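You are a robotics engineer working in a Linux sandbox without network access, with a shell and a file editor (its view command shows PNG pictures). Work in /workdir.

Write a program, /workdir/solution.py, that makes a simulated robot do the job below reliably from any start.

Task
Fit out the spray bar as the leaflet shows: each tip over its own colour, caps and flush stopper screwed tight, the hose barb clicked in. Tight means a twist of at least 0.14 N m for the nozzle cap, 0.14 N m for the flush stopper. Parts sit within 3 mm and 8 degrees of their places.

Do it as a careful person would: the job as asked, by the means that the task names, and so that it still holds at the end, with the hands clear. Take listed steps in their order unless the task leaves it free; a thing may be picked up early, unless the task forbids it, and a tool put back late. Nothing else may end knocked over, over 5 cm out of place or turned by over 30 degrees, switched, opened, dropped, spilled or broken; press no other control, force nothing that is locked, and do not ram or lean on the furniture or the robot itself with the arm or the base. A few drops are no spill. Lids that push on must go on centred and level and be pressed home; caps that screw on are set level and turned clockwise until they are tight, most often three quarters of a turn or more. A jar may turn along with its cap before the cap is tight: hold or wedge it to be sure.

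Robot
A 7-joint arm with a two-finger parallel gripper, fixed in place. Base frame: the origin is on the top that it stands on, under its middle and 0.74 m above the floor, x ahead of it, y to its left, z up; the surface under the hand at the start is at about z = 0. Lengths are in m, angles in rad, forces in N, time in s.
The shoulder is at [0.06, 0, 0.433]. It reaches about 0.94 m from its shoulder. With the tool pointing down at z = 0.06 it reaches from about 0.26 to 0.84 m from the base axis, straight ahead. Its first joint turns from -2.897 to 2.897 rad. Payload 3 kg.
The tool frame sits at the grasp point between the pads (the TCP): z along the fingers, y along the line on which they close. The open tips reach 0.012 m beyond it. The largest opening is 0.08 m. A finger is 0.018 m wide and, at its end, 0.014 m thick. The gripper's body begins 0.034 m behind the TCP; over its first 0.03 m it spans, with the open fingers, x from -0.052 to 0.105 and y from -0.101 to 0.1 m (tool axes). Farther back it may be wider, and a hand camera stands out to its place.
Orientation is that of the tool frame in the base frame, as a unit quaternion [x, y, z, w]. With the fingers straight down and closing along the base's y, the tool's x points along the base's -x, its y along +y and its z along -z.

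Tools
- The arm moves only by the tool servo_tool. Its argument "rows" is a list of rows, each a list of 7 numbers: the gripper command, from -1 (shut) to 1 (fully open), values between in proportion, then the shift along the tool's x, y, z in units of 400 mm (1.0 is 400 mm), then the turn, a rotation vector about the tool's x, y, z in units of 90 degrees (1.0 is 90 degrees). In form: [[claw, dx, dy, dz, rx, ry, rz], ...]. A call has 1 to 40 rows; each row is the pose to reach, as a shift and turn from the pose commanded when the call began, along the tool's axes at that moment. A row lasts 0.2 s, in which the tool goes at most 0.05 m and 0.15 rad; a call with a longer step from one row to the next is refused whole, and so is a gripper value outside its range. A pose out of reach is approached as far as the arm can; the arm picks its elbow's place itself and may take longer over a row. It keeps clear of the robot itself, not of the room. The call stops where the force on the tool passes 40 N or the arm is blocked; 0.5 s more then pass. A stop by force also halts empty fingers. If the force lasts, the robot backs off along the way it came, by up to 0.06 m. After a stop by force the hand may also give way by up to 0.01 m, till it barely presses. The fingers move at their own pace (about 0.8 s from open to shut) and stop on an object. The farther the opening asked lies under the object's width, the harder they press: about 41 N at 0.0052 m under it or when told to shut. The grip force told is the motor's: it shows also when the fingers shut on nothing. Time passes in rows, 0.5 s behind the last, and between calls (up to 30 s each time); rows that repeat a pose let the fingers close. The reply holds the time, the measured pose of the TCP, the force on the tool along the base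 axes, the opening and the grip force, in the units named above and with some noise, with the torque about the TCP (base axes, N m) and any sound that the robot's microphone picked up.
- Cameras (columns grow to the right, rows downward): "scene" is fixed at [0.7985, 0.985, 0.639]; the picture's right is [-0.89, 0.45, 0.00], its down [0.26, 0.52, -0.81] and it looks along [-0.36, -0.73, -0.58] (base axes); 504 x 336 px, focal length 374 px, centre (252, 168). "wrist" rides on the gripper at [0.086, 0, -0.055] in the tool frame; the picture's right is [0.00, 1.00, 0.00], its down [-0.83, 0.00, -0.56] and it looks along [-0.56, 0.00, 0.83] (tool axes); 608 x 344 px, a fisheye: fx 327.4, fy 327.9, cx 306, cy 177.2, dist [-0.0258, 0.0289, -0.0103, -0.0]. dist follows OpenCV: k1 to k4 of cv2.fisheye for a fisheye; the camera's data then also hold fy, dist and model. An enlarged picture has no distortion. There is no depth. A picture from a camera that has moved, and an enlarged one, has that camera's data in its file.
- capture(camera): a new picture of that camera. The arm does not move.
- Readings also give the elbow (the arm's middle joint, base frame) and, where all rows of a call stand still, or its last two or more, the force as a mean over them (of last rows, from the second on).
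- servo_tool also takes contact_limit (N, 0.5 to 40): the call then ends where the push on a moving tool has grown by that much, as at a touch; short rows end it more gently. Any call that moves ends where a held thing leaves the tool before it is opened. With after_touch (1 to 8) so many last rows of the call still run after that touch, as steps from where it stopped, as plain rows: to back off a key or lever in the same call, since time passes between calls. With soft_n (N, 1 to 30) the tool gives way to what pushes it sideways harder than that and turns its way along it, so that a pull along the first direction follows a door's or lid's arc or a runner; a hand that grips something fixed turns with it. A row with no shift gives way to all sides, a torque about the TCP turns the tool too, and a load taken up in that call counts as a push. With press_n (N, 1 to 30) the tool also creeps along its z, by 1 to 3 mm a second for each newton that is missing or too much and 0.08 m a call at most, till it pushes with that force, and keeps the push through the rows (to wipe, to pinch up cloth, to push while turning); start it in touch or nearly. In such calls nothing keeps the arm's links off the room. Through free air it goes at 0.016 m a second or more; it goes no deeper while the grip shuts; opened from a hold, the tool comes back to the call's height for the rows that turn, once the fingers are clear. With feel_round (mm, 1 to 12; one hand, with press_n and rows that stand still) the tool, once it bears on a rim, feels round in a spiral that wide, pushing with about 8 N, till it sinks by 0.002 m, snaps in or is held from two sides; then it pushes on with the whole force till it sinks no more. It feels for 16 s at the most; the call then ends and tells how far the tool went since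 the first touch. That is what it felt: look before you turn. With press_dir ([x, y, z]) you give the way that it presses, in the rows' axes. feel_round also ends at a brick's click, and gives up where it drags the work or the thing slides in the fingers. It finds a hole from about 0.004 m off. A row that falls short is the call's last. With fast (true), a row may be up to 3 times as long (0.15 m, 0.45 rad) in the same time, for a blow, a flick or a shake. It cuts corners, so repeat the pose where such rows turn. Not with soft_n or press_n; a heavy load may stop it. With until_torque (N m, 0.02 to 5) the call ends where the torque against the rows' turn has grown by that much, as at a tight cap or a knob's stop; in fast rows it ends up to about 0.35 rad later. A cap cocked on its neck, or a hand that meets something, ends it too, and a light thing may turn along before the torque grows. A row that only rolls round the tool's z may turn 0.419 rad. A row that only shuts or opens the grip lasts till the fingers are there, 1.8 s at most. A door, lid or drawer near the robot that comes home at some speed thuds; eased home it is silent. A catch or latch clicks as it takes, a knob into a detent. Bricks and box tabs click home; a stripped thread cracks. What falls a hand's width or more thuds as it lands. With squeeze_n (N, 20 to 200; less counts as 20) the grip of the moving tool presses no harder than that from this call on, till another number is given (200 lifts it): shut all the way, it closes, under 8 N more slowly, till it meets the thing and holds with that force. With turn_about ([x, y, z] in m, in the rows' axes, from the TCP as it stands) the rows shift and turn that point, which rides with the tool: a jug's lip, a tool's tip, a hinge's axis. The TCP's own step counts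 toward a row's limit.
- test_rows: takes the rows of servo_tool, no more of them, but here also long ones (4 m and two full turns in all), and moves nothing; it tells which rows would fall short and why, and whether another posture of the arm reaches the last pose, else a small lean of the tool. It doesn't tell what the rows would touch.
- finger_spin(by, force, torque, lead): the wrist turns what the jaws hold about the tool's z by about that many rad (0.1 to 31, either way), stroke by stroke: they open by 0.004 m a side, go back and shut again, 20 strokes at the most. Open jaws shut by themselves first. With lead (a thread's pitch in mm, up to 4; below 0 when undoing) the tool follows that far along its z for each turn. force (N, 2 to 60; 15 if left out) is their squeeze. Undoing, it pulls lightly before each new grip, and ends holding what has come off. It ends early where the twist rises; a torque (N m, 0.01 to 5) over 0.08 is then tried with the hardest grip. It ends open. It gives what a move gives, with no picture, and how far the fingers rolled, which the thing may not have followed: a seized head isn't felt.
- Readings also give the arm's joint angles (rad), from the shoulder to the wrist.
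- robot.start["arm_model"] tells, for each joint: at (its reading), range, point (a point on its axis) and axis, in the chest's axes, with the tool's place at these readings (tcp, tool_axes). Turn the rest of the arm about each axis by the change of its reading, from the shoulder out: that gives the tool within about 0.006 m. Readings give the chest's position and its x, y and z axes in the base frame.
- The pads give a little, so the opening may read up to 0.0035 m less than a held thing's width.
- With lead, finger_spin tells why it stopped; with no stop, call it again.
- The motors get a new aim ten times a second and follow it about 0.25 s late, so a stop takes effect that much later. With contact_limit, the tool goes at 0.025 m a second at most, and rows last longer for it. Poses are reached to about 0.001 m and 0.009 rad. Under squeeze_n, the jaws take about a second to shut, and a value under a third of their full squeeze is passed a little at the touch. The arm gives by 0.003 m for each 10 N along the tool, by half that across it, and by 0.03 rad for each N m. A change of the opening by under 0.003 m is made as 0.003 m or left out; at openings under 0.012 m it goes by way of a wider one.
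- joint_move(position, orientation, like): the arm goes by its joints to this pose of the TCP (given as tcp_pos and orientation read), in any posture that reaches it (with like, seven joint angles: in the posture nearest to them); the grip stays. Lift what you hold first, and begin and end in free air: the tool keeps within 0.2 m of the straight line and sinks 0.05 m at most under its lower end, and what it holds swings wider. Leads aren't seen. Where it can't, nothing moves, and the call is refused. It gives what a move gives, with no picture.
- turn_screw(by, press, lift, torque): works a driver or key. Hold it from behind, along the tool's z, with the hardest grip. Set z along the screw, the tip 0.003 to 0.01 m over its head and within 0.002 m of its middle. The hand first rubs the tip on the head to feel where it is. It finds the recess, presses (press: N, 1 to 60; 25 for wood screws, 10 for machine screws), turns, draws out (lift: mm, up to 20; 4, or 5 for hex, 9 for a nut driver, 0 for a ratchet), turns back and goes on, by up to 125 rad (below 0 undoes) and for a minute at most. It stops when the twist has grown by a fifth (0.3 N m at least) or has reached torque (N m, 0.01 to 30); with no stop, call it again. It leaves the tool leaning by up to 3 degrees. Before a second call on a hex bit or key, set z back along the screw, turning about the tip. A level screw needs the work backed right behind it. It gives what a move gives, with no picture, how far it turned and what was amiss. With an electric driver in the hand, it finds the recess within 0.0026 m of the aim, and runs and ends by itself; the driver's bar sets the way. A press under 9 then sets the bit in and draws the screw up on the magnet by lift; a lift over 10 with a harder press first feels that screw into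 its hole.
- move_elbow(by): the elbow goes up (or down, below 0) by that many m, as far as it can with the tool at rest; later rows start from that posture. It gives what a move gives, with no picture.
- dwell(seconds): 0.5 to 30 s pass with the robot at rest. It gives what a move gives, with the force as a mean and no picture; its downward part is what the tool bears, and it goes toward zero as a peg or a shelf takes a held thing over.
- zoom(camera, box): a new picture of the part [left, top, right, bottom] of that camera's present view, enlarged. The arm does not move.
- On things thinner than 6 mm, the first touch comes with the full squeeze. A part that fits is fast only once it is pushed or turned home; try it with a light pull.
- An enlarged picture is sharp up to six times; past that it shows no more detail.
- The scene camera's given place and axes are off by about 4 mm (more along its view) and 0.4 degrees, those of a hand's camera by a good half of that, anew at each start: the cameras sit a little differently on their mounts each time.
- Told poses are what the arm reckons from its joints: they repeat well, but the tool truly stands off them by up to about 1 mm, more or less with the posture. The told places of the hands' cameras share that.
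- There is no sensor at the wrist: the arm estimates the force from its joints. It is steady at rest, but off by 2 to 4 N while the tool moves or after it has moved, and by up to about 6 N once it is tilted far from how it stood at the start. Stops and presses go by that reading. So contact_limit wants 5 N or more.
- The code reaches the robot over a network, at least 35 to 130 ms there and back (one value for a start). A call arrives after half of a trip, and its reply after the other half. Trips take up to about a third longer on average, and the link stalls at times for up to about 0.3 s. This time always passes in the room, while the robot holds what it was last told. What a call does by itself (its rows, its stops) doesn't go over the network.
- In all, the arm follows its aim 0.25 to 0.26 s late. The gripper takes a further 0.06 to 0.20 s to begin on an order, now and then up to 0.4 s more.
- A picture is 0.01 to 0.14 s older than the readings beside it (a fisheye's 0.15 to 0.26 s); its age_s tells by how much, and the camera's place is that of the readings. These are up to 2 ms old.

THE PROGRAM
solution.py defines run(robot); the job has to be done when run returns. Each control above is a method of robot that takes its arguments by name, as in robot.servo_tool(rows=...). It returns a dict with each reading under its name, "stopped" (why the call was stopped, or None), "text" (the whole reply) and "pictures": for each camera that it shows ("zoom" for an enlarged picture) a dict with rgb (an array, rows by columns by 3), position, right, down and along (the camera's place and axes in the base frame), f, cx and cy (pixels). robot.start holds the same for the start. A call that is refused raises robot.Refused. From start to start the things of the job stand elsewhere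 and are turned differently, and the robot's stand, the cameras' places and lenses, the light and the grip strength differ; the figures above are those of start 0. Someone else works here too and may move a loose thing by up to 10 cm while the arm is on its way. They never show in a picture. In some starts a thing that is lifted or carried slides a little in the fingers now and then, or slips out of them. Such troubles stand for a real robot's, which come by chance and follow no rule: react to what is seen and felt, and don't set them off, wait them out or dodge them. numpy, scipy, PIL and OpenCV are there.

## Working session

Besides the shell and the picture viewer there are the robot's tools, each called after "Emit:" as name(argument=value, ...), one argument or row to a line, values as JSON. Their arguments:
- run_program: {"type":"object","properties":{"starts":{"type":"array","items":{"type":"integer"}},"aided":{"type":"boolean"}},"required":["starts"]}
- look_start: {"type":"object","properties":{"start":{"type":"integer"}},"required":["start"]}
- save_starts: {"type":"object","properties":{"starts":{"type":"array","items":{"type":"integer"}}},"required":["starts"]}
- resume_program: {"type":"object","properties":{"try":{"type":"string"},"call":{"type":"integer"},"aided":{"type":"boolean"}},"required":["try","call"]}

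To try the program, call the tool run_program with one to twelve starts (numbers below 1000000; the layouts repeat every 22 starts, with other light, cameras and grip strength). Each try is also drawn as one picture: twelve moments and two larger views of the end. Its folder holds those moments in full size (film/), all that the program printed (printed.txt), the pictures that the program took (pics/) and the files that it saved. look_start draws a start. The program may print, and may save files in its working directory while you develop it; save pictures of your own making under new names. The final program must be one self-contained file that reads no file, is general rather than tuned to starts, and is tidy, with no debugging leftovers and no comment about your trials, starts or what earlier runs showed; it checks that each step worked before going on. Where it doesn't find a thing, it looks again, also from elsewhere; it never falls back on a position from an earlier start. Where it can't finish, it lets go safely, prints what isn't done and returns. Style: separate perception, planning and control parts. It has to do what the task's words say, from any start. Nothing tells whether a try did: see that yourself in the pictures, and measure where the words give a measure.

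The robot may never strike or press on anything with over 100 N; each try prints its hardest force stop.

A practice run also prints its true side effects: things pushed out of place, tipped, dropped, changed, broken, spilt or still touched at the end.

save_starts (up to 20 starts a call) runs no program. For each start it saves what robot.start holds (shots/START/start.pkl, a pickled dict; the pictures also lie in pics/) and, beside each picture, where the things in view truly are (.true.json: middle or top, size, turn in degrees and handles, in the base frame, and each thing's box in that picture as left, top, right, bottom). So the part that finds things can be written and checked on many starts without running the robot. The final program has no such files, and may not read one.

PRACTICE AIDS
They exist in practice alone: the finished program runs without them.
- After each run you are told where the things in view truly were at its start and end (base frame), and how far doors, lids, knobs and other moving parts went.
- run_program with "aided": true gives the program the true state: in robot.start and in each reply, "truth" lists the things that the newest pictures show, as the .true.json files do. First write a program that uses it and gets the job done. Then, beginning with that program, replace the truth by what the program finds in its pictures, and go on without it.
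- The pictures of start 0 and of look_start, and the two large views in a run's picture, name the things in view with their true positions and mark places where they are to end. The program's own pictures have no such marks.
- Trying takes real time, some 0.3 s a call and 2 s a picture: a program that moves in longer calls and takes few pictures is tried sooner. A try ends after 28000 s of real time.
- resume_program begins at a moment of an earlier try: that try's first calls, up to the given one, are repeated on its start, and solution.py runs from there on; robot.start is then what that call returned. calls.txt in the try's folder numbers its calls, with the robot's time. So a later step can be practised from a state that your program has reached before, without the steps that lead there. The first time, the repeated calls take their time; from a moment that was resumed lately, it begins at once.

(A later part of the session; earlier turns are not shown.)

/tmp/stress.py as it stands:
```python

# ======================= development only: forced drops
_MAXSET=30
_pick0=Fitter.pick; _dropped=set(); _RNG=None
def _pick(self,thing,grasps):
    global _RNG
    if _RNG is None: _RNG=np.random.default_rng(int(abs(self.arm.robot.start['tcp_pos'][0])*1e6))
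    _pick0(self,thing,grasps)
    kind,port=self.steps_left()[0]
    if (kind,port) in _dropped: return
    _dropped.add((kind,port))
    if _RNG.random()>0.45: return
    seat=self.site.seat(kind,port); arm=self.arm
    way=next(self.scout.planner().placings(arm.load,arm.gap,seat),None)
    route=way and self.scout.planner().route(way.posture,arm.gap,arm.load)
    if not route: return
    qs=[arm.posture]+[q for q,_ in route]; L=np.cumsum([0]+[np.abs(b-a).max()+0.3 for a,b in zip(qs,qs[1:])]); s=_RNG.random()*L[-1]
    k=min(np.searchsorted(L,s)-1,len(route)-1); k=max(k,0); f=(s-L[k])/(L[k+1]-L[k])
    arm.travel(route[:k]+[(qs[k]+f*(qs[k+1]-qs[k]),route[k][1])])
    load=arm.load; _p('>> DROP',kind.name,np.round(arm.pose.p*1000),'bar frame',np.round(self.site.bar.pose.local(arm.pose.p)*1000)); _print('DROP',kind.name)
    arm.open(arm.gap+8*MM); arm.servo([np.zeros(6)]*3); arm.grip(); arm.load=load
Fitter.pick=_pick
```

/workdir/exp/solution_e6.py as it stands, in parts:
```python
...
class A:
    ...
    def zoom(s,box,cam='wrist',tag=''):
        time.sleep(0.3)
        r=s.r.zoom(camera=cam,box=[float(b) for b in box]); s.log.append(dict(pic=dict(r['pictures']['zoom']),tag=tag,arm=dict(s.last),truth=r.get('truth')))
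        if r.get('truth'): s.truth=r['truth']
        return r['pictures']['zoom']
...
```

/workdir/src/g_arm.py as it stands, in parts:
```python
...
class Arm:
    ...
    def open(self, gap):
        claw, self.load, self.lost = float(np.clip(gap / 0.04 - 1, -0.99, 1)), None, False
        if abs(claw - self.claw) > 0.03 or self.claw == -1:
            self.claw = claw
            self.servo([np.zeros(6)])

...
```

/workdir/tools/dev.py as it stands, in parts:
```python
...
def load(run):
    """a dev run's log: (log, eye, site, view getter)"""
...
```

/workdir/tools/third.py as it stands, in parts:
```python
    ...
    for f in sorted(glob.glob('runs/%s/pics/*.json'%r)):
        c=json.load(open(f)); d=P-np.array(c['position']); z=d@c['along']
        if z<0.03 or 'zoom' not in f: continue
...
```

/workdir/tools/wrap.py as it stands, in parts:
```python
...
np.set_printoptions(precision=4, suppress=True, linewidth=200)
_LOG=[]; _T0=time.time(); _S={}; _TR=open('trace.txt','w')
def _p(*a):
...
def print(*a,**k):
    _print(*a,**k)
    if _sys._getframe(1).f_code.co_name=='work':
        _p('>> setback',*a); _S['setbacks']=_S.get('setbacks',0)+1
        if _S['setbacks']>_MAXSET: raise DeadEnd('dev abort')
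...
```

View /tmp/m.png

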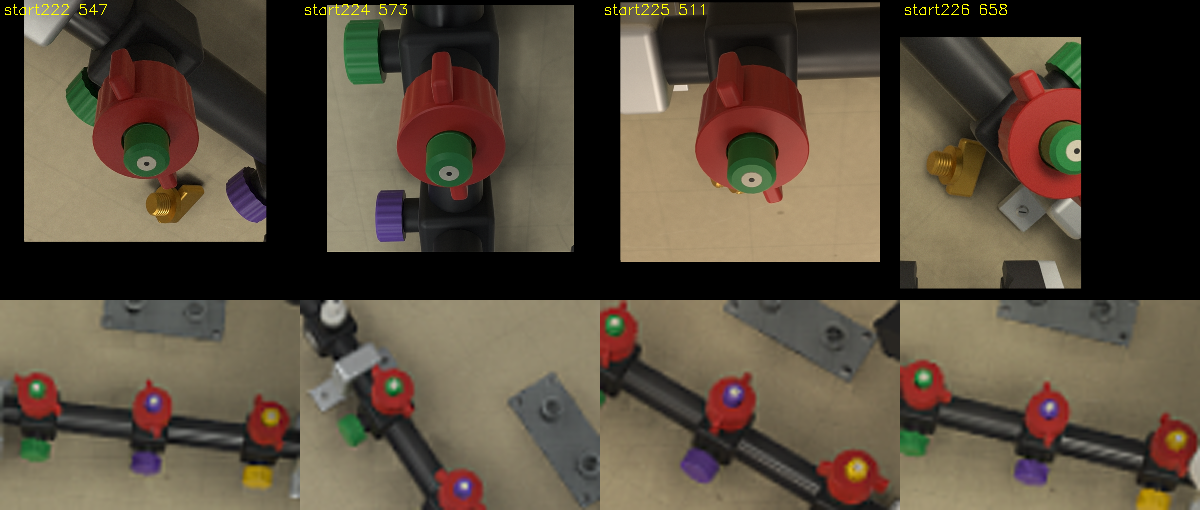

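```bash
cd /workdir && cp solution.py exp/solution_047_10of10.py; md5sum solution.py
```

```text
685886088539da8b2578e02c29cb5001  solution.py
```

Emit:
run_program(
  starts=[230,231,232,233,234,235,236,237,238,239,240,241],
)

```text
start 230: the program ran to its end; ended at 1212 s after 613 calls; force stops 0; side effects: none; picture: runs/048_start230/film.png
truly, at the start (base frame, m): nozzle strainer middle [0.626, 0.456, 0.017], turned 16.0 degrees; rubber seal middle [0.753, 0.477, 0.017], turned -135.0 degrees; green nozzle tip middle [0.327, -0.108, 0.008], turned 179.0 degrees; nozzle strainer middle [0.475, 0.312, 0.017], turned 150.0 degrees; rubber seal middle [0.718, 0.442, 0.017], turned -135.0 degrees; purple nozzle tip middle [0.342, 0.085, 0.008], turned -108.0 degrees; nozzle strainer middle [0.672, 0.229, 0.017], turned -95.0 degrees; rubber seal middle [0.682, 0.406, 0.017], turned -135.0 degrees; yellow nozzle tip middle [0.498, 0.018, 0.008], turned -60.0 degrees; nozzle cap middle [0.451, 0.047, 0.01], turned 92.0 degrees; nozzle cap middle [0.281, -0.191, 0.01], turned 50.0 degrees; nozzle cap middle [0.581, -0.107, 0.01], turned 14.0 degrees; hose barb middle [0.595, 0.157, 0.014], turned -160.0 degrees; flush stopper middle [0.51, 0.294, 0.008], turned -115.0 degrees; leaflet middle [0.779, 0.07, 0.133], turned -125.0 degrees; orange nozzle tip middle [0.32, -0.055, 0.019], turned -135.0 degrees
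truly, at the end (base frame, m): green nozzle tip middle [0.569, 0.265, 0.09], turned -150.0 degrees; purple nozzle tip middle [0.506, 0.201, 0.09], turned -153.0 degrees; yellow nozzle tip middle [0.442, 0.138, 0.09], turned -32.0 degrees; nozzle cap middle [0.506, 0.201, 0.078], turned 75.0 degrees; nozzle cap middle [0.569, 0.265, 0.078], turned 135.0 degrees; nozzle cap middle [0.442, 0.138, 0.078], turned 60.0 degrees; hose barb middle [0.624, 0.32, 0.071], turned 70.0 degrees; flush stopper middle [0.387, 0.083, 0.067], turned -150.0 degrees; orange nozzle tip middle [0.32, -0.055, 0.019], turned -135.0 degrees; leaflet middle [0.779, 0.07, 0.133], turned -125.0 degrees
flush stopper, FLUSH: stopped on the way: stopped in row 11: the held thing left the tool; the commanded pose is now the measured one
The spray bar is fitted out.

start 231: the program ran to its end; ended at 1166 s after 591 calls; force stops 1, the hardest at 40 N; side effects: none; picture: runs/048_start231/film.png
truly, at the start (base frame, m): nozzle strainer middle [0.758, -0.177, 0.017], turned 71.0 degrees; green nozzle tip middle [0.278, -0.1, 0.008], turned 146.0 degrees; nozzle strainer middle [0.755, 0.019, 0.017], turned 35.0 degrees; purple nozzle tip middle [0.22, -0.161, 0.008], turned -95.0 degrees; nozzle strainer middle [0.609, -0.001, 0.017], turned 90.0 degrees; rubber seal middle [0.72, -0.045, 0.017], turned -180.0 degrees; yellow nozzle tip middle [0.043, -0.193, 0.008], turned 152.0 degrees; nozzle cap middle [0.317, 0.057, 0.01], turned -175.0 degrees; nozzle cap middle [0.277, -0.219, 0.01], turned 4.0 degrees; nozzle cap middle [0.21, -0.256, 0.01], turned 27.0 degrees; hose barb middle [0.333, -0.168, 0.009], turned -27.0 degrees; flush stopper middle [0.447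, 0.068, 0.008], turned -117.0 degrees; leaflet middle [0.443, -0.41, 0.133], turned 179.0 degrees
truly, at the end (base frame, m): purple nozzle tip middle [0.45, -0.065, 0.09], turned -52.0 degrees; yellow nozzle tip middle [0.36, -0.065, 0.09], turned 1.0 degrees; nozzle cap middle [0.45, -0.065, 0.078], turned -58.0 degrees; nozzle cap middle [0.54, -0.065, 0.078], turned 30.0 degrees; nozzle cap middle [0.36, -0.065, 0.078], turned 45.0 degrees; hose barb middle [0.618, -0.065, 0.071], turned -61.0 degrees; flush stopper middle [0.282, -0.065, 0.067], turned 0.0 degrees; orange nozzle tip middle [0.137, -0.115, 0.019], turned 180.0 degrees; leaflet middle [0.443, -0.41, 0.133], turned 179.0 degrees
The spray bar is fitted out.

start 232: the program ran to its end; ended at 1251 s after 623 calls; force stops 0; side effects: none; picture: runs/048_start232/film.png
truly, at the start (base frame, m): nozzle strainer middle [0.474, -0.673, 0.022], turned -43.0 degrees; rubber seal middle [0.548, -0.682, 0.017], turned 135.0 degrees; green nozzle tip middle [0.088, -0.23, 0.008], turned 28.0 degrees; nozzle strainer middle [0.303, -0.576, 0.017], turned -64.0 degrees; rubber seal middle [0.513, -0.647, 0.017], turned 135.0 degrees; nozzle strainer middle [0.546, -0.46, 0.017], turned -143.0 degrees; rubber seal middle [0.478, -0.611, 0.017], turned 135.0 degrees; nozzle cap middle [0.251, -0.224, 0.01], turned 170.0 degrees; nozzle cap middle [0.142, -0.39, 0.01], turned -38.0 degrees; nozzle cap middle [-0.009, -0.332, 0.01], turned 118.0 degrees; hose barb middle [0.256, -0.468, 0.009], turned -79.0 degrees; flush stopper middle [0.259, -0.384, 0.008], turned 53.0 degrees
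truly, at the end (base frame, m): green nozzle tip middle [0.336, -0.499, 0.09], turned -79.0 degrees; purple nozzle tip middle [0.272, -0.435, 0.09], turned -34.0 degrees; yellow nozzle tip middle [0.209, -0.371, 0.09], turned 91.0 degrees; nozzle cap middle [0.209, -0.371, 0.078], turned -135.0 degrees; nozzle cap middle [0.336, -0.498, 0.078], turned -30.0 degrees; nozzle cap middle [0.272, -0.435, 0.078], turned 120.0 degrees; hose barb middle [0.391, -0.554, 0.071], turned -23.0 degrees; flush stopper middle [0.154, -0.316, 0.067], turned 90.0 degrees; orange nozzle tip middle [0.016, -0.249, 0.019], turned 135.0 degrees; leaflet middle [0.149, -0.748, 0.133], turned 133.0 degrees
The spray bar is fitted out.

start 233: the program ran to its end; ended at 1785 s after 856 calls; force stops 0; side effects: none; picture: runs/048_start233/film.png
truly, at the start (base frame, m): nozzle strainer middle [0.862, -0.213, 0.017], turned 60.0 degrees; rubber seal middle [0.77, -0.195, 0.017], turned -180.0 degrees; green nozzle tip middle [0.216, -0.178, 0.008], turned 91.0 degrees; nozzle strainer middle [0.489, -0.153, 0.017], turned -69.0 degrees; rubber seal middle [0.72, -0.195, 0.017], turned -180.0 degrees; purple nozzle tip middle [0.298, -0.134, 0.008], turned -54.0 degrees; nozzle strainer middle [0.442, -0.337, 0.022], turned -104.0 degrees; rubber seal middle [0.67, -0.195, 0.017], turned -180.0 degrees; yellow nozzle tip middle [0.336, -0.251, 0.008], turned 176.0 degrees; nozzle cap middle [0.208, -0.296, 0.01], turned -61.0 degrees; nozzle cap middle [0.29, -0.353, 0.01], turned -42.0 degrees; nozzle cap middle [0.16, -0.39, 0.01], turned -60.0 degrees; hose barb middle [0.289, -0.264, 0.009], turned -91.0 degrees; flush stopper middle [0.425, -0.176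, 0.008], turned -107.0 degrees; leaflet middle [0.5, -0.546, 0.133], turned -179.0 degrees
truly, at the end (base frame, m): green nozzle tip middle [0.49, -0.215, 0.09], turned 33.0 degrees; purple nozzle tip middle [0.4, -0.215, 0.09], turned -172.0 degrees; yellow nozzle tip middle [0.31, -0.214, 0.09], turned -168.0 degrees; nozzle cap middle [0.49, -0.215, 0.078], turned -43.0 degrees; nozzle cap middle [0.4, -0.215, 0.078], turned -14.0 degrees; nozzle cap middle [0.31, -0.215, 0.078], turned -43.0 degrees; hose barb middle [0.568, -0.215, 0.071], turned 104.0 degrees; flush stopper middle [0.232, -0.215, 0.067], turned 165.0 degrees; orange nozzle tip middle [0.087, -0.265, 0.019], turned 180.0 degrees; leaflet middle [0.5, -0.546, 0.133], turned -179.0 degrees
strainer, third nozzle: stopped on the way: stopped in row 19: the held thing left the tool; the commanded pose is now the measured one
seal, middle nozzle: stopped on the way: stopped in row 7: the held thing left the tool; the commanded pose is now the measured one
seal, third nozzle: it isn't where it was
seal, third nozzle: it isn't where it was
The spray bar is fitted out.

start 234: the program ran to its end; ended at 1122 s after 572 calls; force stops 0; side effects: none; picture: runs/048_start234/film.png
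truly, at the start (base frame, m): nozzle strainer middle [0.75, 0.306, 0.017], turned -142.0 degrees; rubber seal middle [0.647, 0.583, 0.017], turned -135.0 degrees; green nozzle tip middle [0.445, 0.175, 0.008], turned 7.0 degrees; nozzle strainer middle [0.677, 0.364, 0.017], turned 133.0 degrees; rubber seal middle [0.612, 0.548, 0.017], turned -135.0 degrees; purple nozzle tip middle [0.19, -0.074, 0.008], turned 89.0 degrees; nozzle strainer middle [0.594, 0.265, 0.017], turned 134.0 degrees; rubber seal middle [0.576, 0.513, 0.017], turned -135.0 degrees; yellow nozzle tip middle [0.392, 0.045, 0.008], turned 37.0 degrees; nozzle cap middle [0.216, 0.288, 0.01], turned 131.0 degrees; nozzle cap middle [0.306, 0.019, 0.01], turned 112.0 degrees; nozzle cap middle [0.234, 0.21, 0.01], turned 30.0 degrees; hose barb middle [0.291, 0.314, 0.009], turned 85.0 degrees; flush stopper middle [0.386, 0.478, 0.008], turned -127.0 degrees; leaflet middle [0.588, 0.057, 0.133], turned -133.0 degrees; orange nozzle tip middle [0.214, 0.051, 0.019], turned -135.0 degrees
truly, at the end (base frame, m): green nozzle tip middle [0.464, 0.371, 0.09], turned 11.0 degrees; purple nozzle tip middle [0.399, 0.308, 0.09], turned 94.0 degrees; yellow nozzle tip middle [0.335, 0.244, 0.09], turned 51.0 degrees; nozzle cap middle [0.336, 0.244, 0.078], turned 120.0 degrees; nozzle cap middle [0.4, 0.308, 0.078], turned 180.0 degrees; nozzle cap middle [0.463, 0.371, 0.078], turned -104.0 degrees; hose barb middle [0.518, 0.426, 0.071], turned -61.0 degrees; flush stopper middle [0.281, 0.189, 0.067], turned -180.0 degrees; orange nozzle tip middle [0.214, 0.051, 0.019], turned -135.0 degrees; leaflet middle [0.588, 0.057, 0.133], turned -133.0 degrees
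The spray bar is fitted out.

start 235: the program ran to its end; ended at 1226 s after 621 calls; force stops 0; side effects: none; picture: runs/048_start235/film.png
truly, at the start (base frame, m): nozzle strainer middle [0.644, 0.207, 0.017], turned 57.0 degrees; rubber seal middle [0.647, 0.371, 0.017], turned -135.0 degrees; green nozzle tip middle [0.373, -0.084, 0.008], turned -111.0 degrees; nozzle strainer middle [0.573, 0.219, 0.017], turned -59.0 degrees; rubber seal middle [0.612, 0.336, 0.017], turned -135.0 degrees; purple nozzle tip middle [0.294, -0.248, 0.008], turned 134.0 degrees; nozzle strainer middle [0.746, 0.407, 0.017], turned 5.0 degrees; rubber seal middle [0.576, 0.3, 0.017], turned -135.0 degrees; yellow nozzle tip middle [0.42, 0.055, 0.008], turned -92.0 degrees; nozzle cap middle [0.24, 0.157, 0.01], turned -11.0 degrees; nozzle cap middle [0.173, -0.277, 0.01], turned -80.0 degrees; nozzle cap middle [0.315, -0.105, 0.01], turned 104.0 degrees; hose barb middle [0.427, 0.373, 0.009], turned -82.0 degrees; flush stopper middle [0.363, 0.168, 0.008], turned 168.0 degrees
truly, at the end (base frame, m): green nozzle tip middle [0.463, 0.159, 0.09], turned -33.0 degrees; purple nozzle tip middle [0.399, 0.096, 0.09], turned 165.0 degrees; yellow nozzle tip middle [0.335, 0.032, 0.09], turned 54.0 degrees; nozzle cap middle [0.336, 0.032, 0.078], turned -14.0 degrees; nozzle cap middle [0.4, 0.095, 0.078], turned -45.0 degrees; nozzle cap middle [0.463, 0.159, 0.078], turned 105.0 degrees; hose barb middle [0.518, 0.214, 0.071], turned 104.0 degrees; flush stopper middle [0.281, -0.023, 0.067], turned 180.0 degrees; orange nozzle tip middle [0.214, -0.161, 0.019], turned -135.0 degrees; leaflet middle [0.592, -0.074, 0.133], turned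 -135.0 degrees
yellow tip, first nozzle: it isn't where it was
The spray bar is fitted out.

start 236: the program ran to its end; ended at 1170 s after 614 calls; force stops 0; side effects: none; picture: runs/048_start236/film.png
truly, at the start (base frame, m): nozzle strainer middle [0.647, 0.539, 0.017], turned -5.0 degrees; rubber seal middle [0.718, 0.442, 0.017], turned -135.0 degrees; green nozzle tip middle [0.277, 0.038, 0.008], turned -162.0 degrees; nozzle strainer middle [0.741, 0.352, 0.022], turned -117.0 degrees; rubber seal middle [0.682, 0.406, 0.017], turned -135.0 degrees; purple nozzle tip middle [0.39, -0.156, 0.008], turned 100.0 degrees; nozzle strainer middle [0.614, 0.329, 0.017], turned -154.0 degrees; rubber seal middle [0.647, 0.371, 0.017], turned -135.0 degrees; yellow nozzle tip middle [0.433, 0.056, 0.008], turned -7.0 degrees; nozzle cap middle [0.464, -0.059, 0.01], turned -88.0 degrees; nozzle cap middle [0.303, 0.2, 0.01], turned -59.0 degrees; nozzle cap middle [0.311, -0.163, 0.01], turned 141.0 degrees; hose barb middle [0.244, 0.082, 0.009], turned -62.0 degrees; flush stopper middle [0.353, -0.005, 0.008], turned -13.0 degrees; leaflet middle [0.611, -0.153, 0.133], turned -144.0 degrees; orange nozzle tip middle [0.284, -0.091, 0.019], turned -135.0 degrees
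truly, at the end (base frame, m): green nozzle tip middle [0.534, 0.23, 0.09], turned 45.0 degrees; purple nozzle tip middle [0.471, 0.166, 0.09], turned 129.0 degrees; yellow nozzle tip middle [0.406, 0.103, 0.09], turned 24.0 degrees; nozzle cap middle [0.47, 0.166, 0.078], turned -75.0 degrees; nozzle cap middle [0.407, 0.102, 0.078], turned -60.0 degrees; nozzle cap middle [0.534, 0.23, 0.078], turned 150.0 degrees; hose barb middle [0.589, 0.285, 0.071], turned 180.0 degrees; flush stopper middle [0.351, 0.047, 0.067], turned 165.0 degrees; orange nozzle tip middle [0.284, -0.091, 0.019], turned -135.0 degrees; leaflet middle [0.611, -0.153, 0.133], turned -144.0 degrees
The spray bar is fitted out.

start 237: the program ran to its end; ended at 1172 s after 595 calls; force stops 0; side effects: none; picture: runs/048_start237/film.png
truly, at the start (base frame, m): nozzle strainer middle [0.855, 0.194, 0.017], turned 138.0 degrees; rubber seal middle [0.718, 0.442, 0.017], turned -135.0 degrees; green nozzle tip middle [0.456, 0.054, 0.008], turned 150.0 degrees; nozzle strainer middle [0.646, 0.229, 0.017], turned -58.0 degrees; rubber seal middle [0.682, 0.406, 0.017], turned -135.0 degrees; purple nozzle tip middle [0.247, -0.178, 0.008], turned -139.0 degrees; nozzle strainer middle [0.529, 0.491, 0.017], turned 117.0 degrees; rubber seal middle [0.647, 0.371, 0.017], turned -135.0 degrees; yellow nozzle tip middle [0.291, 0.09, 0.008], turned 166.0 degrees; nozzle cap middle [0.413, 0.149, 0.01], turned 44.0 degrees; nozzle cap middle [0.394, 0.019, 0.01], turned -45.0 degrees; nozzle cap middle [0.323, 0.138, 0.01], turned 84.0 degrees; hose barb middle [0.477, 0.412, 0.009], turned -73.0 degrees; flush stopper middle [0.391, -0.088, 0.008], turned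 21.0 degrees; leaflet middle [0.72, -0.067, 0.133], turned -133.0 degrees; orange nozzle tip middle [0.284, -0.091, 0.019], turned -135.0 degrees
truly, at the end (base frame, m): green nozzle tip middle [0.534, 0.23, 0.09], turned -180.0 degrees; yellow nozzle tip middle [0.407, 0.103, 0.09], turned 153.0 degrees; nozzle cap middle [0.534, 0.23, 0.078], turned 30.0 degrees; nozzle cap middle [0.47, 0.166, 0.078], turned -15.0 degrees; nozzle cap middle [0.407, 0.102, 0.078], turned 90.0 degrees; hose barb middle [0.589, 0.285, 0.071], turned 91.0 degrees; flush stopper middle [0.351, 0.047, 0.067], turned -165.0 degrees; orange nozzle tip middle [0.284, -0.091, 0.019], turned -135.0 degrees; leaflet middle [0.72, -0.067, 0.133], turned -133.0 degrees
The spray bar is fitted out.

start 238: the program ran to its end; ended at 1319 s after 693 calls; force stops 1, the hardest at 40 N; side effects: none; picture: runs/048_start238/film.png
truly, at the start (base frame, m): nozzle strainer middle [0.622, -0.103, 0.017], turned -124.0 degrees; rubber seal middle [0.87, -0.195, 0.017], turned -180.0 degrees; green nozzle tip middle [0.286, -0.093, 0.008], turned 74.0 degrees; nozzle strainer middle [0.627, -0.02, 0.017], turned -58.0 degrees; rubber seal middle [0.82, -0.195, 0.017], turned -180.0 degrees; purple nozzle tip middle [0.284, -0.215, 0.008], turned 20.0 degrees; nozzle strainer middle [0.815, -0.047, 0.017], turned -159.0 degrees; rubber seal middle [0.77, -0.195, 0.017], turned -180.0 degrees; nozzle cap middle [0.3, -0.384, 0.01], turned 5.0 degrees; nozzle cap middle [0.231, -0.404, 0.01], turned 77.0 degrees; nozzle cap middle [0.398, -0.379, 0.01], turned 67.0 degrees; hose barb middle [0.273, -0.163, 0.009], turned 39.0 degrees; flush stopper middle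 [0.431, -0.262, 0.008], turned -81.0 degrees
truly, at the end (base frame, m): nozzle strainer middle [0.59, -0.215, 0.071], turned -113.0 degrees; rubber seal middle [0.411, -0.215, 0.081], turned -80.0 degrees; green nozzle tip middle [0.286, -0.093, 0.008], turned 74.0 degrees; nozzle strainer middle [0.41, -0.215, 0.071], turned -102.0 degrees; rubber seal middle [0.501, -0.215, 0.081], turned 28.0 degrees; purple nozzle tip middle [0.284, -0.215, 0.008], turned 20.0 degrees; nozzle strainer middle [0.5, -0.215, 0.071], turned -117.0 degrees; rubber seal middle [0.506, -0.237, 0.008], turned -97.0 degrees; nozzle cap middle [0.398, -0.379, 0.01], turned 67.0 degrees; hose barb middle [0.273, -0.163, 0.009], turned 39.0 degrees; flush stopper middle [0.431, -0.262, 0.008], turned -81.0 degrees; leaflet middle [0.495, -0.548, 0.133], turned 174.0 degrees
seal, middle nozzle: it slipped out of the fingers
seal, third nozzle: stopped on the way: stopped in row 8: the held thing left the tool; the commanded pose is now the measured one
seal, middle nozzle: it doesn't sit right
seal, middle nozzle: it can't be taken so that it fits
seal, third nozzle: it slipped out of the fingers
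seal, third nozzle: it doesn't sit right
seal, third nozzle: no free way leads there
seal, third nozzle: no free way leads there
seal, third nozzle: no free way leads there
seal, third nozzle: no free way leads there
seal, third nozzle: no free way leads there
seal, third nozzle: no free way leads there
seal, third nozzle: no free way leads there
seal, third nozzle: no free way leads there
seal, third nozzle: no free way leads there
seal, third nozzle: no free way leads there
Giving up: the seal doesn't go onto the third nozzle
Not done: seal (third nozzle), yellow tip (first nozzle), purple tip (middle nozzle), green tip (third nozzle), cap (first nozzle), cap (middle nozzle), cap (third nozzle), hose barb (IN), flush stopper (FLUSH)

start 239: the program ran to its end; ended at 1214 s after 624 calls; force stops 0; side effects: none; picture: runs/048_start239/film.png
truly, at the start (base frame, m): nozzle strainer middle [0.718, 0.271, 0.017], turned -101.0 degrees; rubber seal middle [0.647, 0.442, 0.017], turned -135.0 degrees; green nozzle tip middle [0.217, -0.166, 0.008], turned 75.0 degrees; nozzle strainer middle [0.409, 0.217, 0.017], turned -16.0 degrees; rubber seal middle [0.612, 0.406, 0.017], turned -135.0 degrees; nozzle strainer middle [0.748, 0.479, 0.017], turned -137.0 degrees; rubber seal middle [0.576, 0.371, 0.017], turned -135.0 degrees; yellow nozzle tip middle [0.402, -0.015, 0.008], turned 127.0 degrees; nozzle cap middle [0.253, 0.147, 0.01], turned 106.0 degrees; nozzle cap middle [0.299, 0.194, 0.01], turned -145.0 degrees; nozzle cap middle [0.361, 0.062, 0.01], turned -70.0 degrees; hose barb middle [0.339, -0.062, 0.009], turned -82.0 degrees; flush stopper middle [0.425, 0.125, 0.008], turned -97.0 degrees
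truly, at the end (base frame, m): green nozzle tip middle [0.463, 0.23, 0.09], turned -121.0 degrees; purple nozzle tip middle [0.4, 0.166, 0.09], turned 40.0 degrees; yellow nozzle tip middle [0.336, 0.103, 0.09], turned 111.0 degrees; nozzle cap middle [0.4, 0.166, 0.078], turned 120.0 degrees; nozzle cap middle [0.336, 0.102, 0.078], turned -118.0 degrees; nozzle cap middle [0.463, 0.23, 0.078], turned -43.0 degrees; hose barb middle [0.518, 0.285, 0.071], turned 119.0 degrees; flush stopper middle [0.281, 0.047, 0.067], turned -165.0 degrees; orange nozzle tip middle [0.214, -0.091, 0.019], turned -135.0 degrees; leaflet middle [0.675, -0.035, 0.133], turned -129.0 degrees
The spray bar is fitted out.

start 240: the program ran to its end; ended at 629 s after 295 calls; force stops 0; side effects: none; picture: runs/048_start240/film.png
truly, at the start (base frame, m): nozzle strainer middle [0.731, 0.272, 0.017], turned 162.0 degrees; green nozzle tip middle [0.551, 0.018, 0.008], turned -169.0 degrees; nozzle strainer middle [0.538, 0.435, 0.017], turned 92.0 degrees; purple nozzle tip middle [0.358, -0.168, 0.008], turned -153.0 degrees; nozzle strainer middle [0.683, 0.223, 0.017], turned 169.0 degrees; yellow nozzle tip middle [0.304, 0.055, 0.008], turned -78.0 degrees; nozzle cap middle [0.475, 0.111, 0.01], turned 11.0 degrees; nozzle cap middle [0.363, 0.227, 0.01], turned -114.0 degrees; nozzle cap middle [0.195, -0.029, 0.01], turned -13.0 degrees; hose barb middle [0.42, -0.065, 0.009], turned 142.0 degrees; flush stopper middle [0.536, 0.362, 0.008], turned 16.0 degrees
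truly, at the end (base frame, m): nozzle strainer middle [0.442, 0.138, 0.071], turned 95.0 degrees; rubber seal middle [0.442, 0.138, 0.081], turned 134.0 degrees; green nozzle tip middle [0.551, 0.018, 0.008], turned -169.0 degrees; nozzle strainer middle [0.57, 0.265, 0.071], turned 76.0 degrees; rubber seal middle [0.506, 0.201, 0.081], turned 171.0 degrees; purple nozzle tip middle [0.358, -0.168, 0.008], turned -153.0 degrees; nozzle strainer middle [0.505, 0.202, 0.071], turned 153.0 degrees; yellow nozzle tip middle [0.304, 0.055, 0.008], turned -78.0 degrees; nozzle cap middle [0.475, 0.111, 0.01], turned 11.0 degrees; nozzle cap middle [0.363, 0.227, 0.01], turned -114.0 degrees; nozzle cap middle [0.195, -0.029, 0.01], turned -13.0 degrees; hose barb middle [0.42, -0.065, 0.009], turned 142.0 degrees; flush stopper middle [0.536, 0.362, 0.008], turned 16.0 degrees
seal, first nozzle: it slipped out of the fingers
Giving up: no seal can be found
Not done: seal (third nozzle), yellow tip (first nozzle), purple tip (middle nozzle), green tip (third nozzle), cap (first nozzle), cap (middle nozzle), cap (third nozzle), hose barb (IN), flush stopper (FLUSH)

start 241: the program ran to its end; ended at 682 s after 318 calls; force stops 0; side effects: none; picture: runs/048_start241/film.png
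truly, at the start (base frame, m): nozzle strainer middle [0.849, 0.238, 0.017], turned -27.0 degrees; rubber seal middle [0.753, 0.477, 0.017], turned -135.0 degrees; green nozzle tip middle [0.291, 0.151, 0.008], turned 87.0 degrees; nozzle strainer middle [0.489, 0.303, 0.017], turned -19.0 degrees; rubber seal middle [0.718, 0.442, 0.017], turned -135.0 degrees; purple nozzle tip middle [0.318, 0.054, 0.008], turned -22.0 degrees; nozzle strainer middle [0.698, 0.218, 0.017], turned -88.0 degrees; rubber seal middle [0.682, 0.406, 0.017], turned -135.0 degrees; yellow nozzle tip middle [0.397, 0.023, 0.008], turned 125.0 degrees; nozzle cap middle [0.509, 0.047, 0.01], turned 101.0 degrees; nozzle cap middle [0.46, 0.213, 0.01], turned 124.0 degrees; nozzle cap middle [0.367, 0.269, 0.01], turned 61.0 degrees; hose barb middle [0.515, 0.34, 0.009], turned 115.0 degrees; flush stopper middle [0.659, 0.13, 0.008], turned 83.0 degrees
truly, at the end (base frame, m): nozzle strainer middle [0.908, 0.187, 0.008], turned -74.0 degrees; rubber seal middle [0.753, 0.477, 0.017], turned -135.0 degrees; green nozzle tip middle [0.291, 0.151, 0.008], turned 87.0 degrees; nozzle strainer middle [0.506, 0.201, 0.071], turned -39.0 degrees; rubber seal middle [0.718, 0.442, 0.017], turned -135.0 degrees; purple nozzle tip middle [0.318, 0.054, 0.008], turned -22.0 degrees; nozzle strainer middle [0.443, 0.138, 0.071], turned -135.0 degrees; rubber seal middle [0.682, 0.406, 0.017], turned -135.0 degrees; yellow nozzle tip middle [0.397, 0.023, 0.008], turned 125.0 degrees; nozzle cap middle [0.46, 0.213, 0.01], turned 124.0 degrees; nozzle cap middle [0.367, 0.269, 0.01], turned 61.0 degrees; hose barb middle [0.515, 0.34, 0.009], turned 115.0 degrees; flush stopper middle [0.659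, 0.13, 0.008], turned 83.0 degrees; leaflet middle [0.745, -0.015, 0.133], turned -139.0 degrees; hose clip carton middle [1.167, 0.254, 0.04], turned -131.0 degrees
strainer, middle nozzle: no free way leads there
strainer, middle nozzle: no free way leads there
strainer, middle nozzle: no free way leads there
strainer, middle nozzle: no free way leads there
strainer, middle nozzle: no free way leads there
strainer, middle nozzle: no free way leads there
strainer, third nozzle: no free way leads there
strainer, third nozzle: no free way leads there
strainer, third nozzle: no free way leads there
strainer, third nozzle: no free way leads there
strainer, third nozzle: no free way leads there
strainer, third nozzle: no free way leads there
strainer, third nozzle: no free way leads there
strainer, third nozzle: no free way leads there
strainer, third nozzle: no free way leads there
strainer, third nozzle: no free way leads there
strainer, third nozzle: no free way leads there
strainer, third nozzle: no free way leads there
strainer, third nozzle: no free way leads there
Giving up: the strainer doesn't go onto the third nozzle
Not done: strainer (third nozzle), seal (first nozzle), seal (middle nozzle), seal (third nozzle), yellow tip (first nozzle), purple tip (middle nozzle), green tip (third nozzle), cap (first nozzle), cap (middle nozzle), cap (third nozzle), hose barb (IN), flush stopper (FLUSH)
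```

```bash
cd /workdir
cat > tools/at.py <<'EOF'
"""at.py RUN x,y,z half COLS [first last]: crops of the kept wrist pictures (clean runs too) that show a place"""
import sys,glob,json,cv2,numpy as np
r,P,half,cols=sys.argv[1],np.array([*map(float,sys.argv[2].split(','))]),float(sys.argv[3]),int(sys.argv[4]); lo,hi=(map(int,sys.argv[5:7]) if len(sys.argv)>5 else (0,9999)); T=[]
for f in sorted(glob.glob('runs/%s/pics/*zoom.json'%r)):
    n=int(f.split('/')[-1].split('_')[0]); c=json.load(open(f)); d=P-np.array(c['position']); z=d@c['along']
    if z<0.03 or not lo<=n<=hi: continue
    u,v=c['cx']+c['f']*(d@c['right'])/z,c['cy']+c['f']*(d@c['down'])/z; im=cv2.imread(f[:-4]+'png')
    if 5<u<im.shape[1]-5 and 5<v<im.shape[0]-5:
        s=110/(c['f']/z*half); t=cv2.warpAffine(im,np.array([[s,0,110-s*u],[0,s,110-s*v]]),(220,220),flags=cv2.INTER_CUBIC); t=np.clip(t*1.3,0,255).astype(np.uint8); cv2.putText(t,str(n),(3,14),0,0.5,(0,255,255),1); T.append(t)
print(len(T)); T=[T[int(k)] for k in np.linspace(0,len(T)-1,min(len(T),cols*3))]; T+=[T[0]*0]*(-len(T)%cols)
cv2.imwrite('/tmp/m.png',np.vstack([np.hstack(T[k:k+cols]) for k in range(0,len(T),cols)]))
EOF
python3 tools/at.py 048_start238 0.506,-0.237,0.008 0.05 6 380 9999; cp /tmp/m.png /tmp/a.png; python3 tools/at.py 048_start241 0.89,0.2,0.008 0.1 6; cp /tmp/m.png /tmp/b.png
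```

```text
55
45
```

View /tmp/a.png

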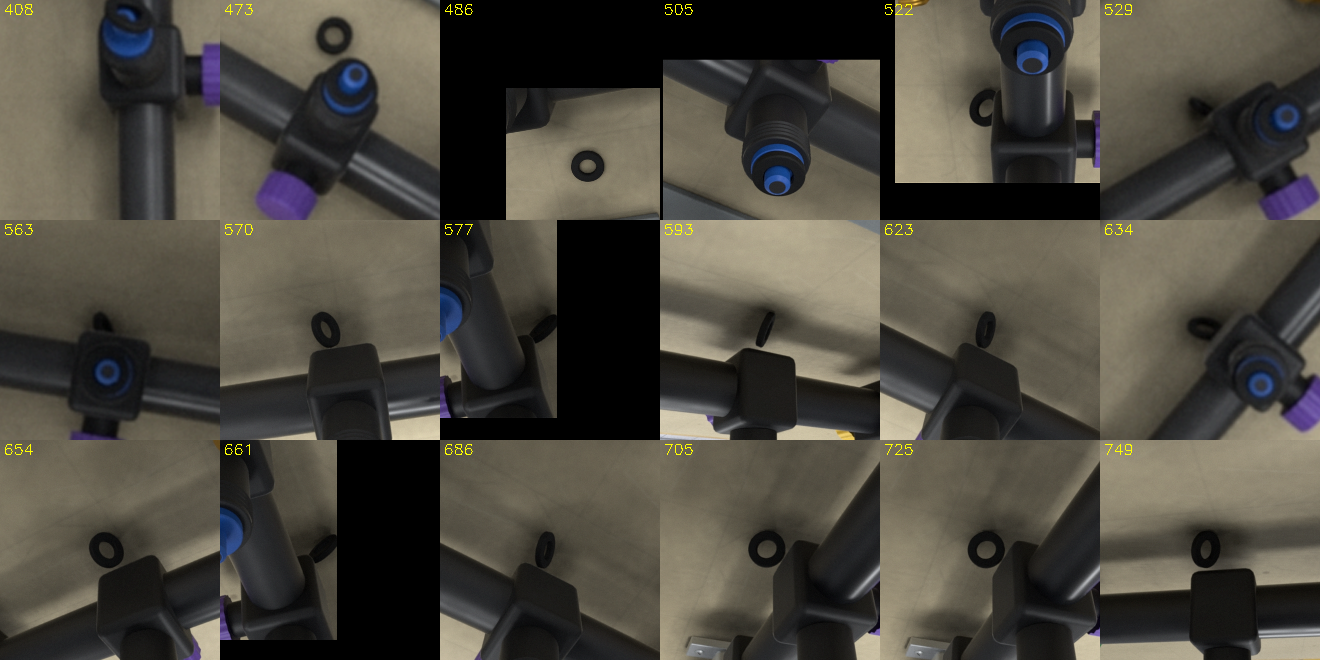

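View /tmp/b.png

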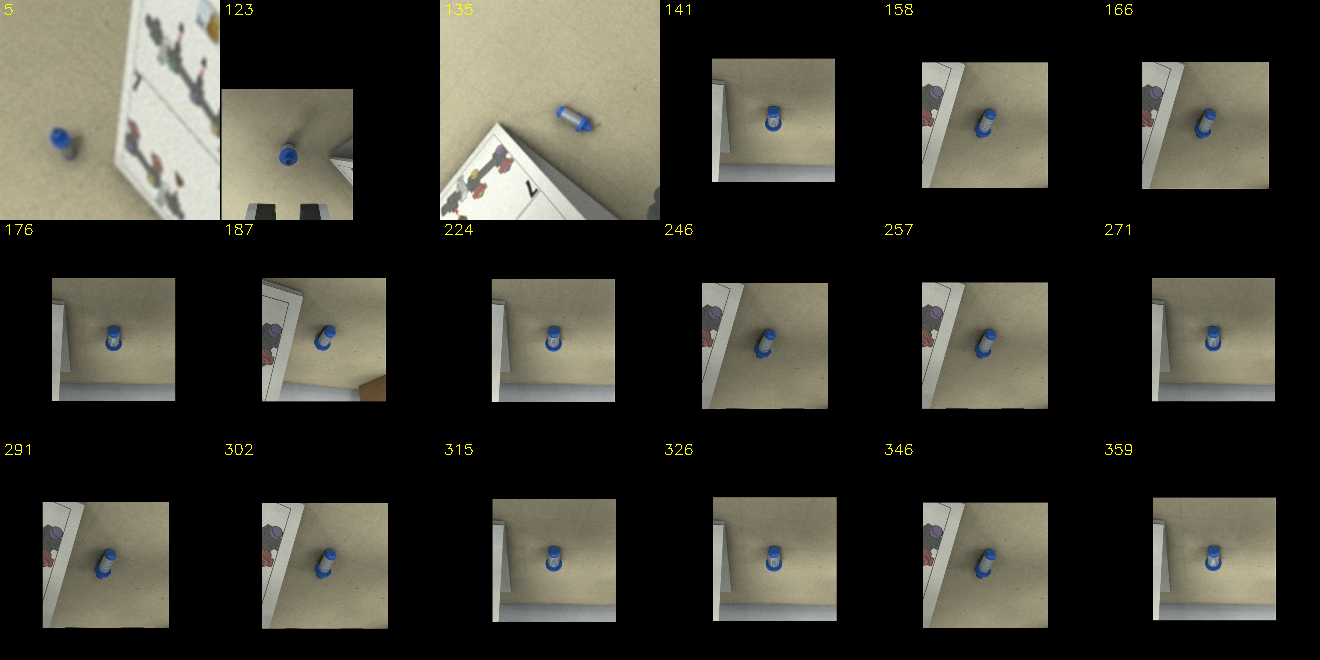

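View /workdir/runs/048_start240/film.png

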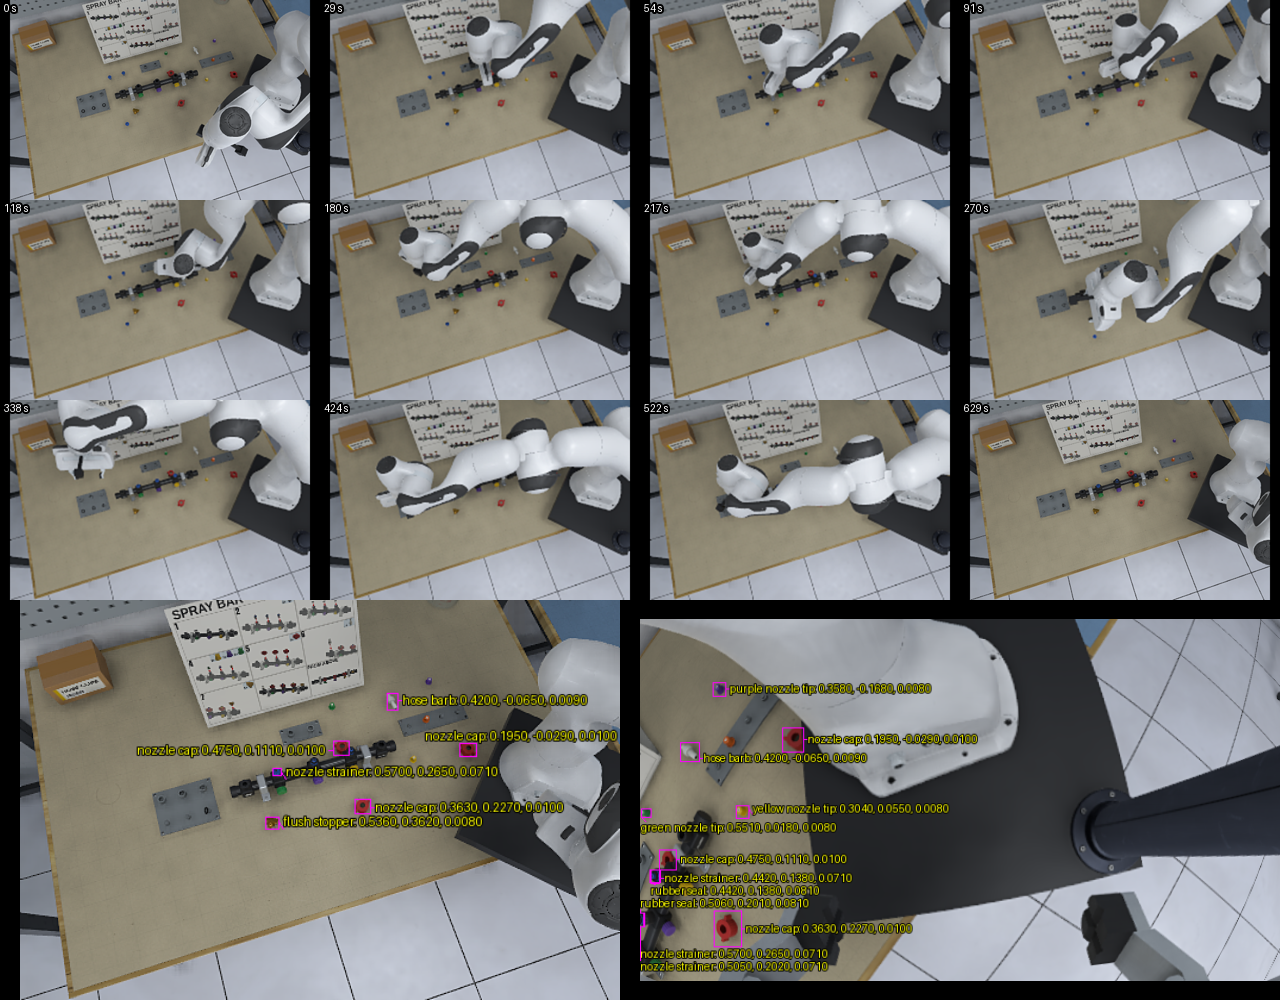

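```bash
cd /workdir && python3 tools/at.py 048_start240 0.682,0.406,0.015 0.03 6 150 9999; cp /tmp/m.png /tmp/a.png; ls runs/048_start241/pics | grep -E "^1[0-4].*png" | tr '\n' ' '; sed -n '100,125p' runs/048_start241/calls.txt | tr '\n' ';'; python3 tools/at.py 048_start241 0.86,0.22,0.008 0.1 6 60 145; cp /tmp/m.png /tmp/b.png
```

```text
22
102_zoom.png 106_zoom.png 111_zoom.png 115_zoom.png 120_zoom.png 123_zoom.png 128_zoom.png 131_zoom.png 135_zoom.png 137_zoom.png 141_zoom.png 145_zoom.png 146_zoom.png 100 240.8 s servo_tool;101 244.4 s joint_move;102 245.8 s servo_tool;103 246.1 s zoom;104 249.2 s servo_tool;105 251.9 s servo_tool;106 252.2 s zoom;107 255.5 s servo_tool;108 258.8 s servo_tool;109 259.2 s zoom;110 263.9 s servo_tool;111 264.3 s zoom;112 267.2 s servo_tool;113 269.9 s servo_tool;114 270.3 s zoom;115 277.6 s servo_tool;116 279.3 s joint_move;117 280.2 s servo_tool;118 280.6 s zoom;119 280.9 s zoom;120 283.6 s servo_tool;121 287.0 s servo_tool;122 287.3 s zoom;123 289.2 s servo_tool;124 289.6 s zoom;125 298.8 s servo_tool;6
```

View /tmp/a.png

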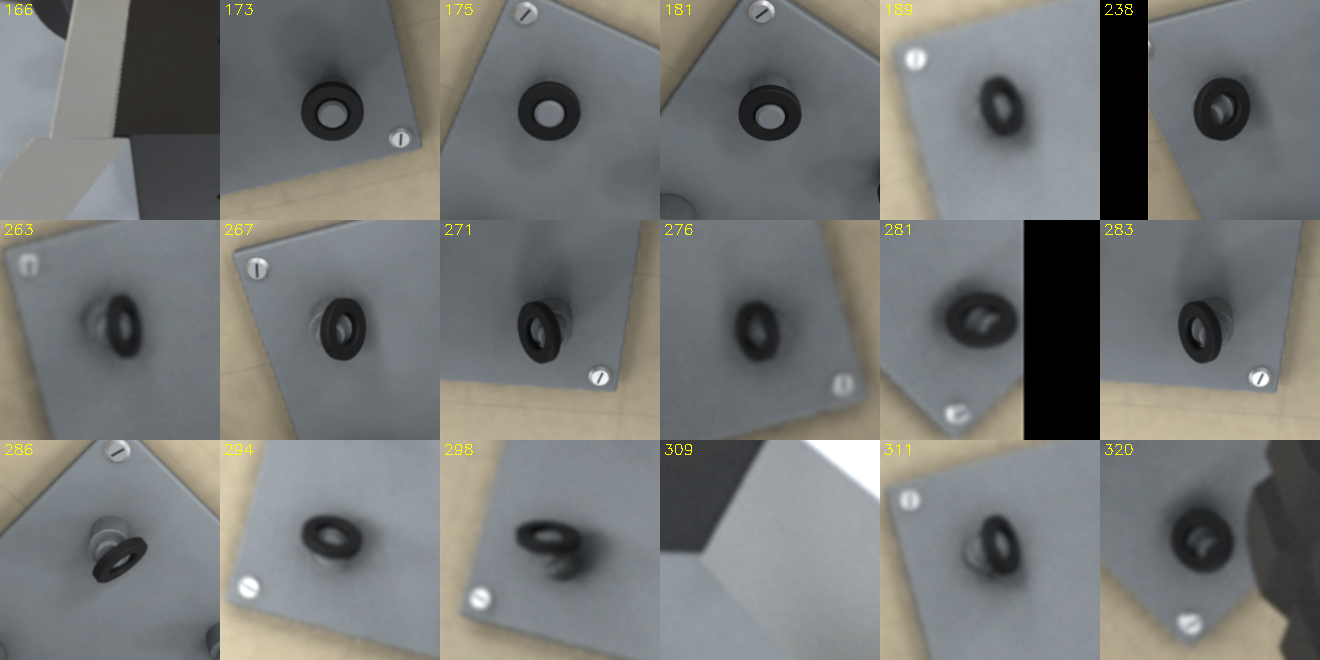

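View /tmp/b.png

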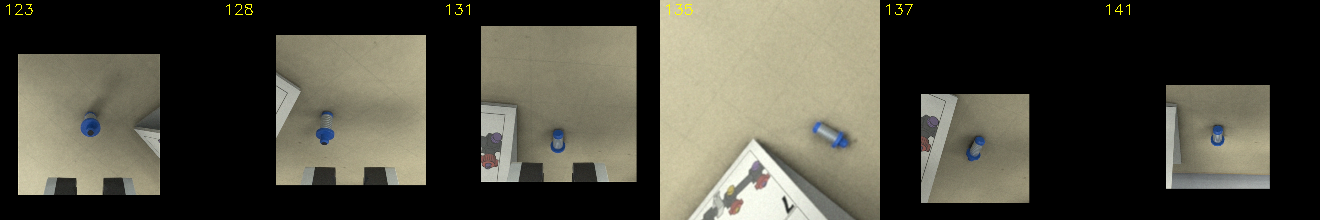

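```bash
cd /workdir && export PYTHONPATH=$PYTHONPATH:.
cat tools/stress.py; python3 - <<'EOF'
import glob,re,collections
C=collections.Counter(); N=collections.Counter(); runs=0; per=collections.Counter()
for f in sorted(glob.glob('runs/0[2-4]*/trace.txt')):
    sol=open(f.replace('trace.txt','solution.py')).read()
    if 'stress' in sol.lower() or '_DROPS' in sol or '_drop' in sol: continue
    kind=None; n=0; L=open(f).read().split('\n')
    if sum(l.startswith('>> pick') for l in L)<5: continue
    runs+=1; since=0
    for l in L:
        m=re.match(r'>> pick <([a-z ]+) \[',l)
        if m: kind=m.group(1).split()[-1]; N[kind]+=1; since=0; lost=False
        if re.match(r'\s+#\d+ (servo|joint)',l):
            since+=1
            if 'left the tool' in l and kind and not lost: C[kind,'lift' if since<=9 and 'squeeze' in prev else 'carry']+=1; n+=1; lost=True
            prev=l
    per[n]+=1
print(runs,dict(N)); print(sorted(C.items())); print(sorted(per.items()))
EOF
```

```text
# ======================= development only: forced drops, one for each kind
_MAXSET=1000
_pick0=Fitter.pick; _dropped=set(); _RNG=None; _skip=set(); _WHICH={}
def _pick(self,thing,grasps):
    global _RNG
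    if _RNG is None:
        _RNG=np.random.default_rng(int(abs(self.arm.robot.start['tcp_pos'][0])*1e6))
        _WHICH.update({k:NOZZLES[_RNG.integers(3)] for k in('strainer','seal','tip','cap')},barb=INLET,stopper=FLUSH)
    _pick0(self,thing,grasps)
    kind,port=self.steps_left()[0]; key=kind.name.split()[-1]
    if key in _dropped or (_WHICH[key] is not port and _WHICH[key] not in _skip): return
    _dropped.add(key)
    seat=self.site.seat(kind,port); arm=self.arm
    way=next(self.scout.planner().placings(arm.load,arm.gap,seat),None)
    route=way and self.scout.planner().route(way.posture,arm.gap,arm.load)
    if route and _RNG.random()>0.4:
        qs=[arm.posture]+[q for q,_ in route]; L=np.cumsum([0]+[np.abs(b-a).max()+0.3 for a,b in zip(qs,qs[1:])]); s=_RNG.random()*L[-1]
        k=min(np.searchsorted(L,s)-1,len(route)-1); k=max(k,0); f=(s-L[k])/(L[k+1]-L[k])
        arm.travel(route[:k]+[(qs[k]+f*(qs[k+1]-qs[k]),route[k][1])])
    load=arm.load; _p('>> DROP',kind.name,np.round(arm.pose.p*1000),'bar frame',np.round(self.site.bar.pose.local(arm.pose.p)*1000))
    arm.open(arm.gap+8*MM); arm.servo([np.zeros(6)]*3); arm.grip(); arm.load=load
    raise Setback('DROP')
Fitter.pick=_pick
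_left0=Fitter.steps_left
Fitter.steps_left=lambda self:[s for s in _left0(self) if s[1] not in _skip]
_work0=Fitter.work; _do0=Fitter.do; _tries=collections.Counter()
def _do(self,kind,port):
    if port not in self.site.unchecked:
        _tries[kind,port]+=1
        if _tries[kind,port]>6: raise DeadEnd('too many tries')
    _do0(self,kind,port)
Fitter.do=_do
def _work(self):
    while self.steps_left():
        try: _work0(self)
        except DeadEnd as e:
            kind,port=self.steps_left()[0]; _print('FAIL',kind.name,port.name,e); _p('>> FAIL',kind.name,port.name,e); _skip.add(port); self.stand_clear(); self.arm.load=None
Fitter.work=_work
def print(*a,**k):
    if _sys._getframe(1).f_code.co_name=='work': _p('>> setback',*a)
    else: _print(*a,**k)
52 {'stopper': 91, 'barb': 72, 'cap': 143, 'strainer': 164, 'seal': 150, 'tip': 143}
[(('barb', 'carry'), 1), (('barb', 'lift'), 1), (('cap', 'carry'), 2), (('seal', 'lift'), 1), (('stopper', 'carry'), 1), (('stopper', 'lift'), 1), (('strainer', 'carry'), 1), (('strainer', 'lift'), 2), (('tip', 'carry'), 3)]
[(0, 44), (1, 6), (2, 1), (5, 1)]
```

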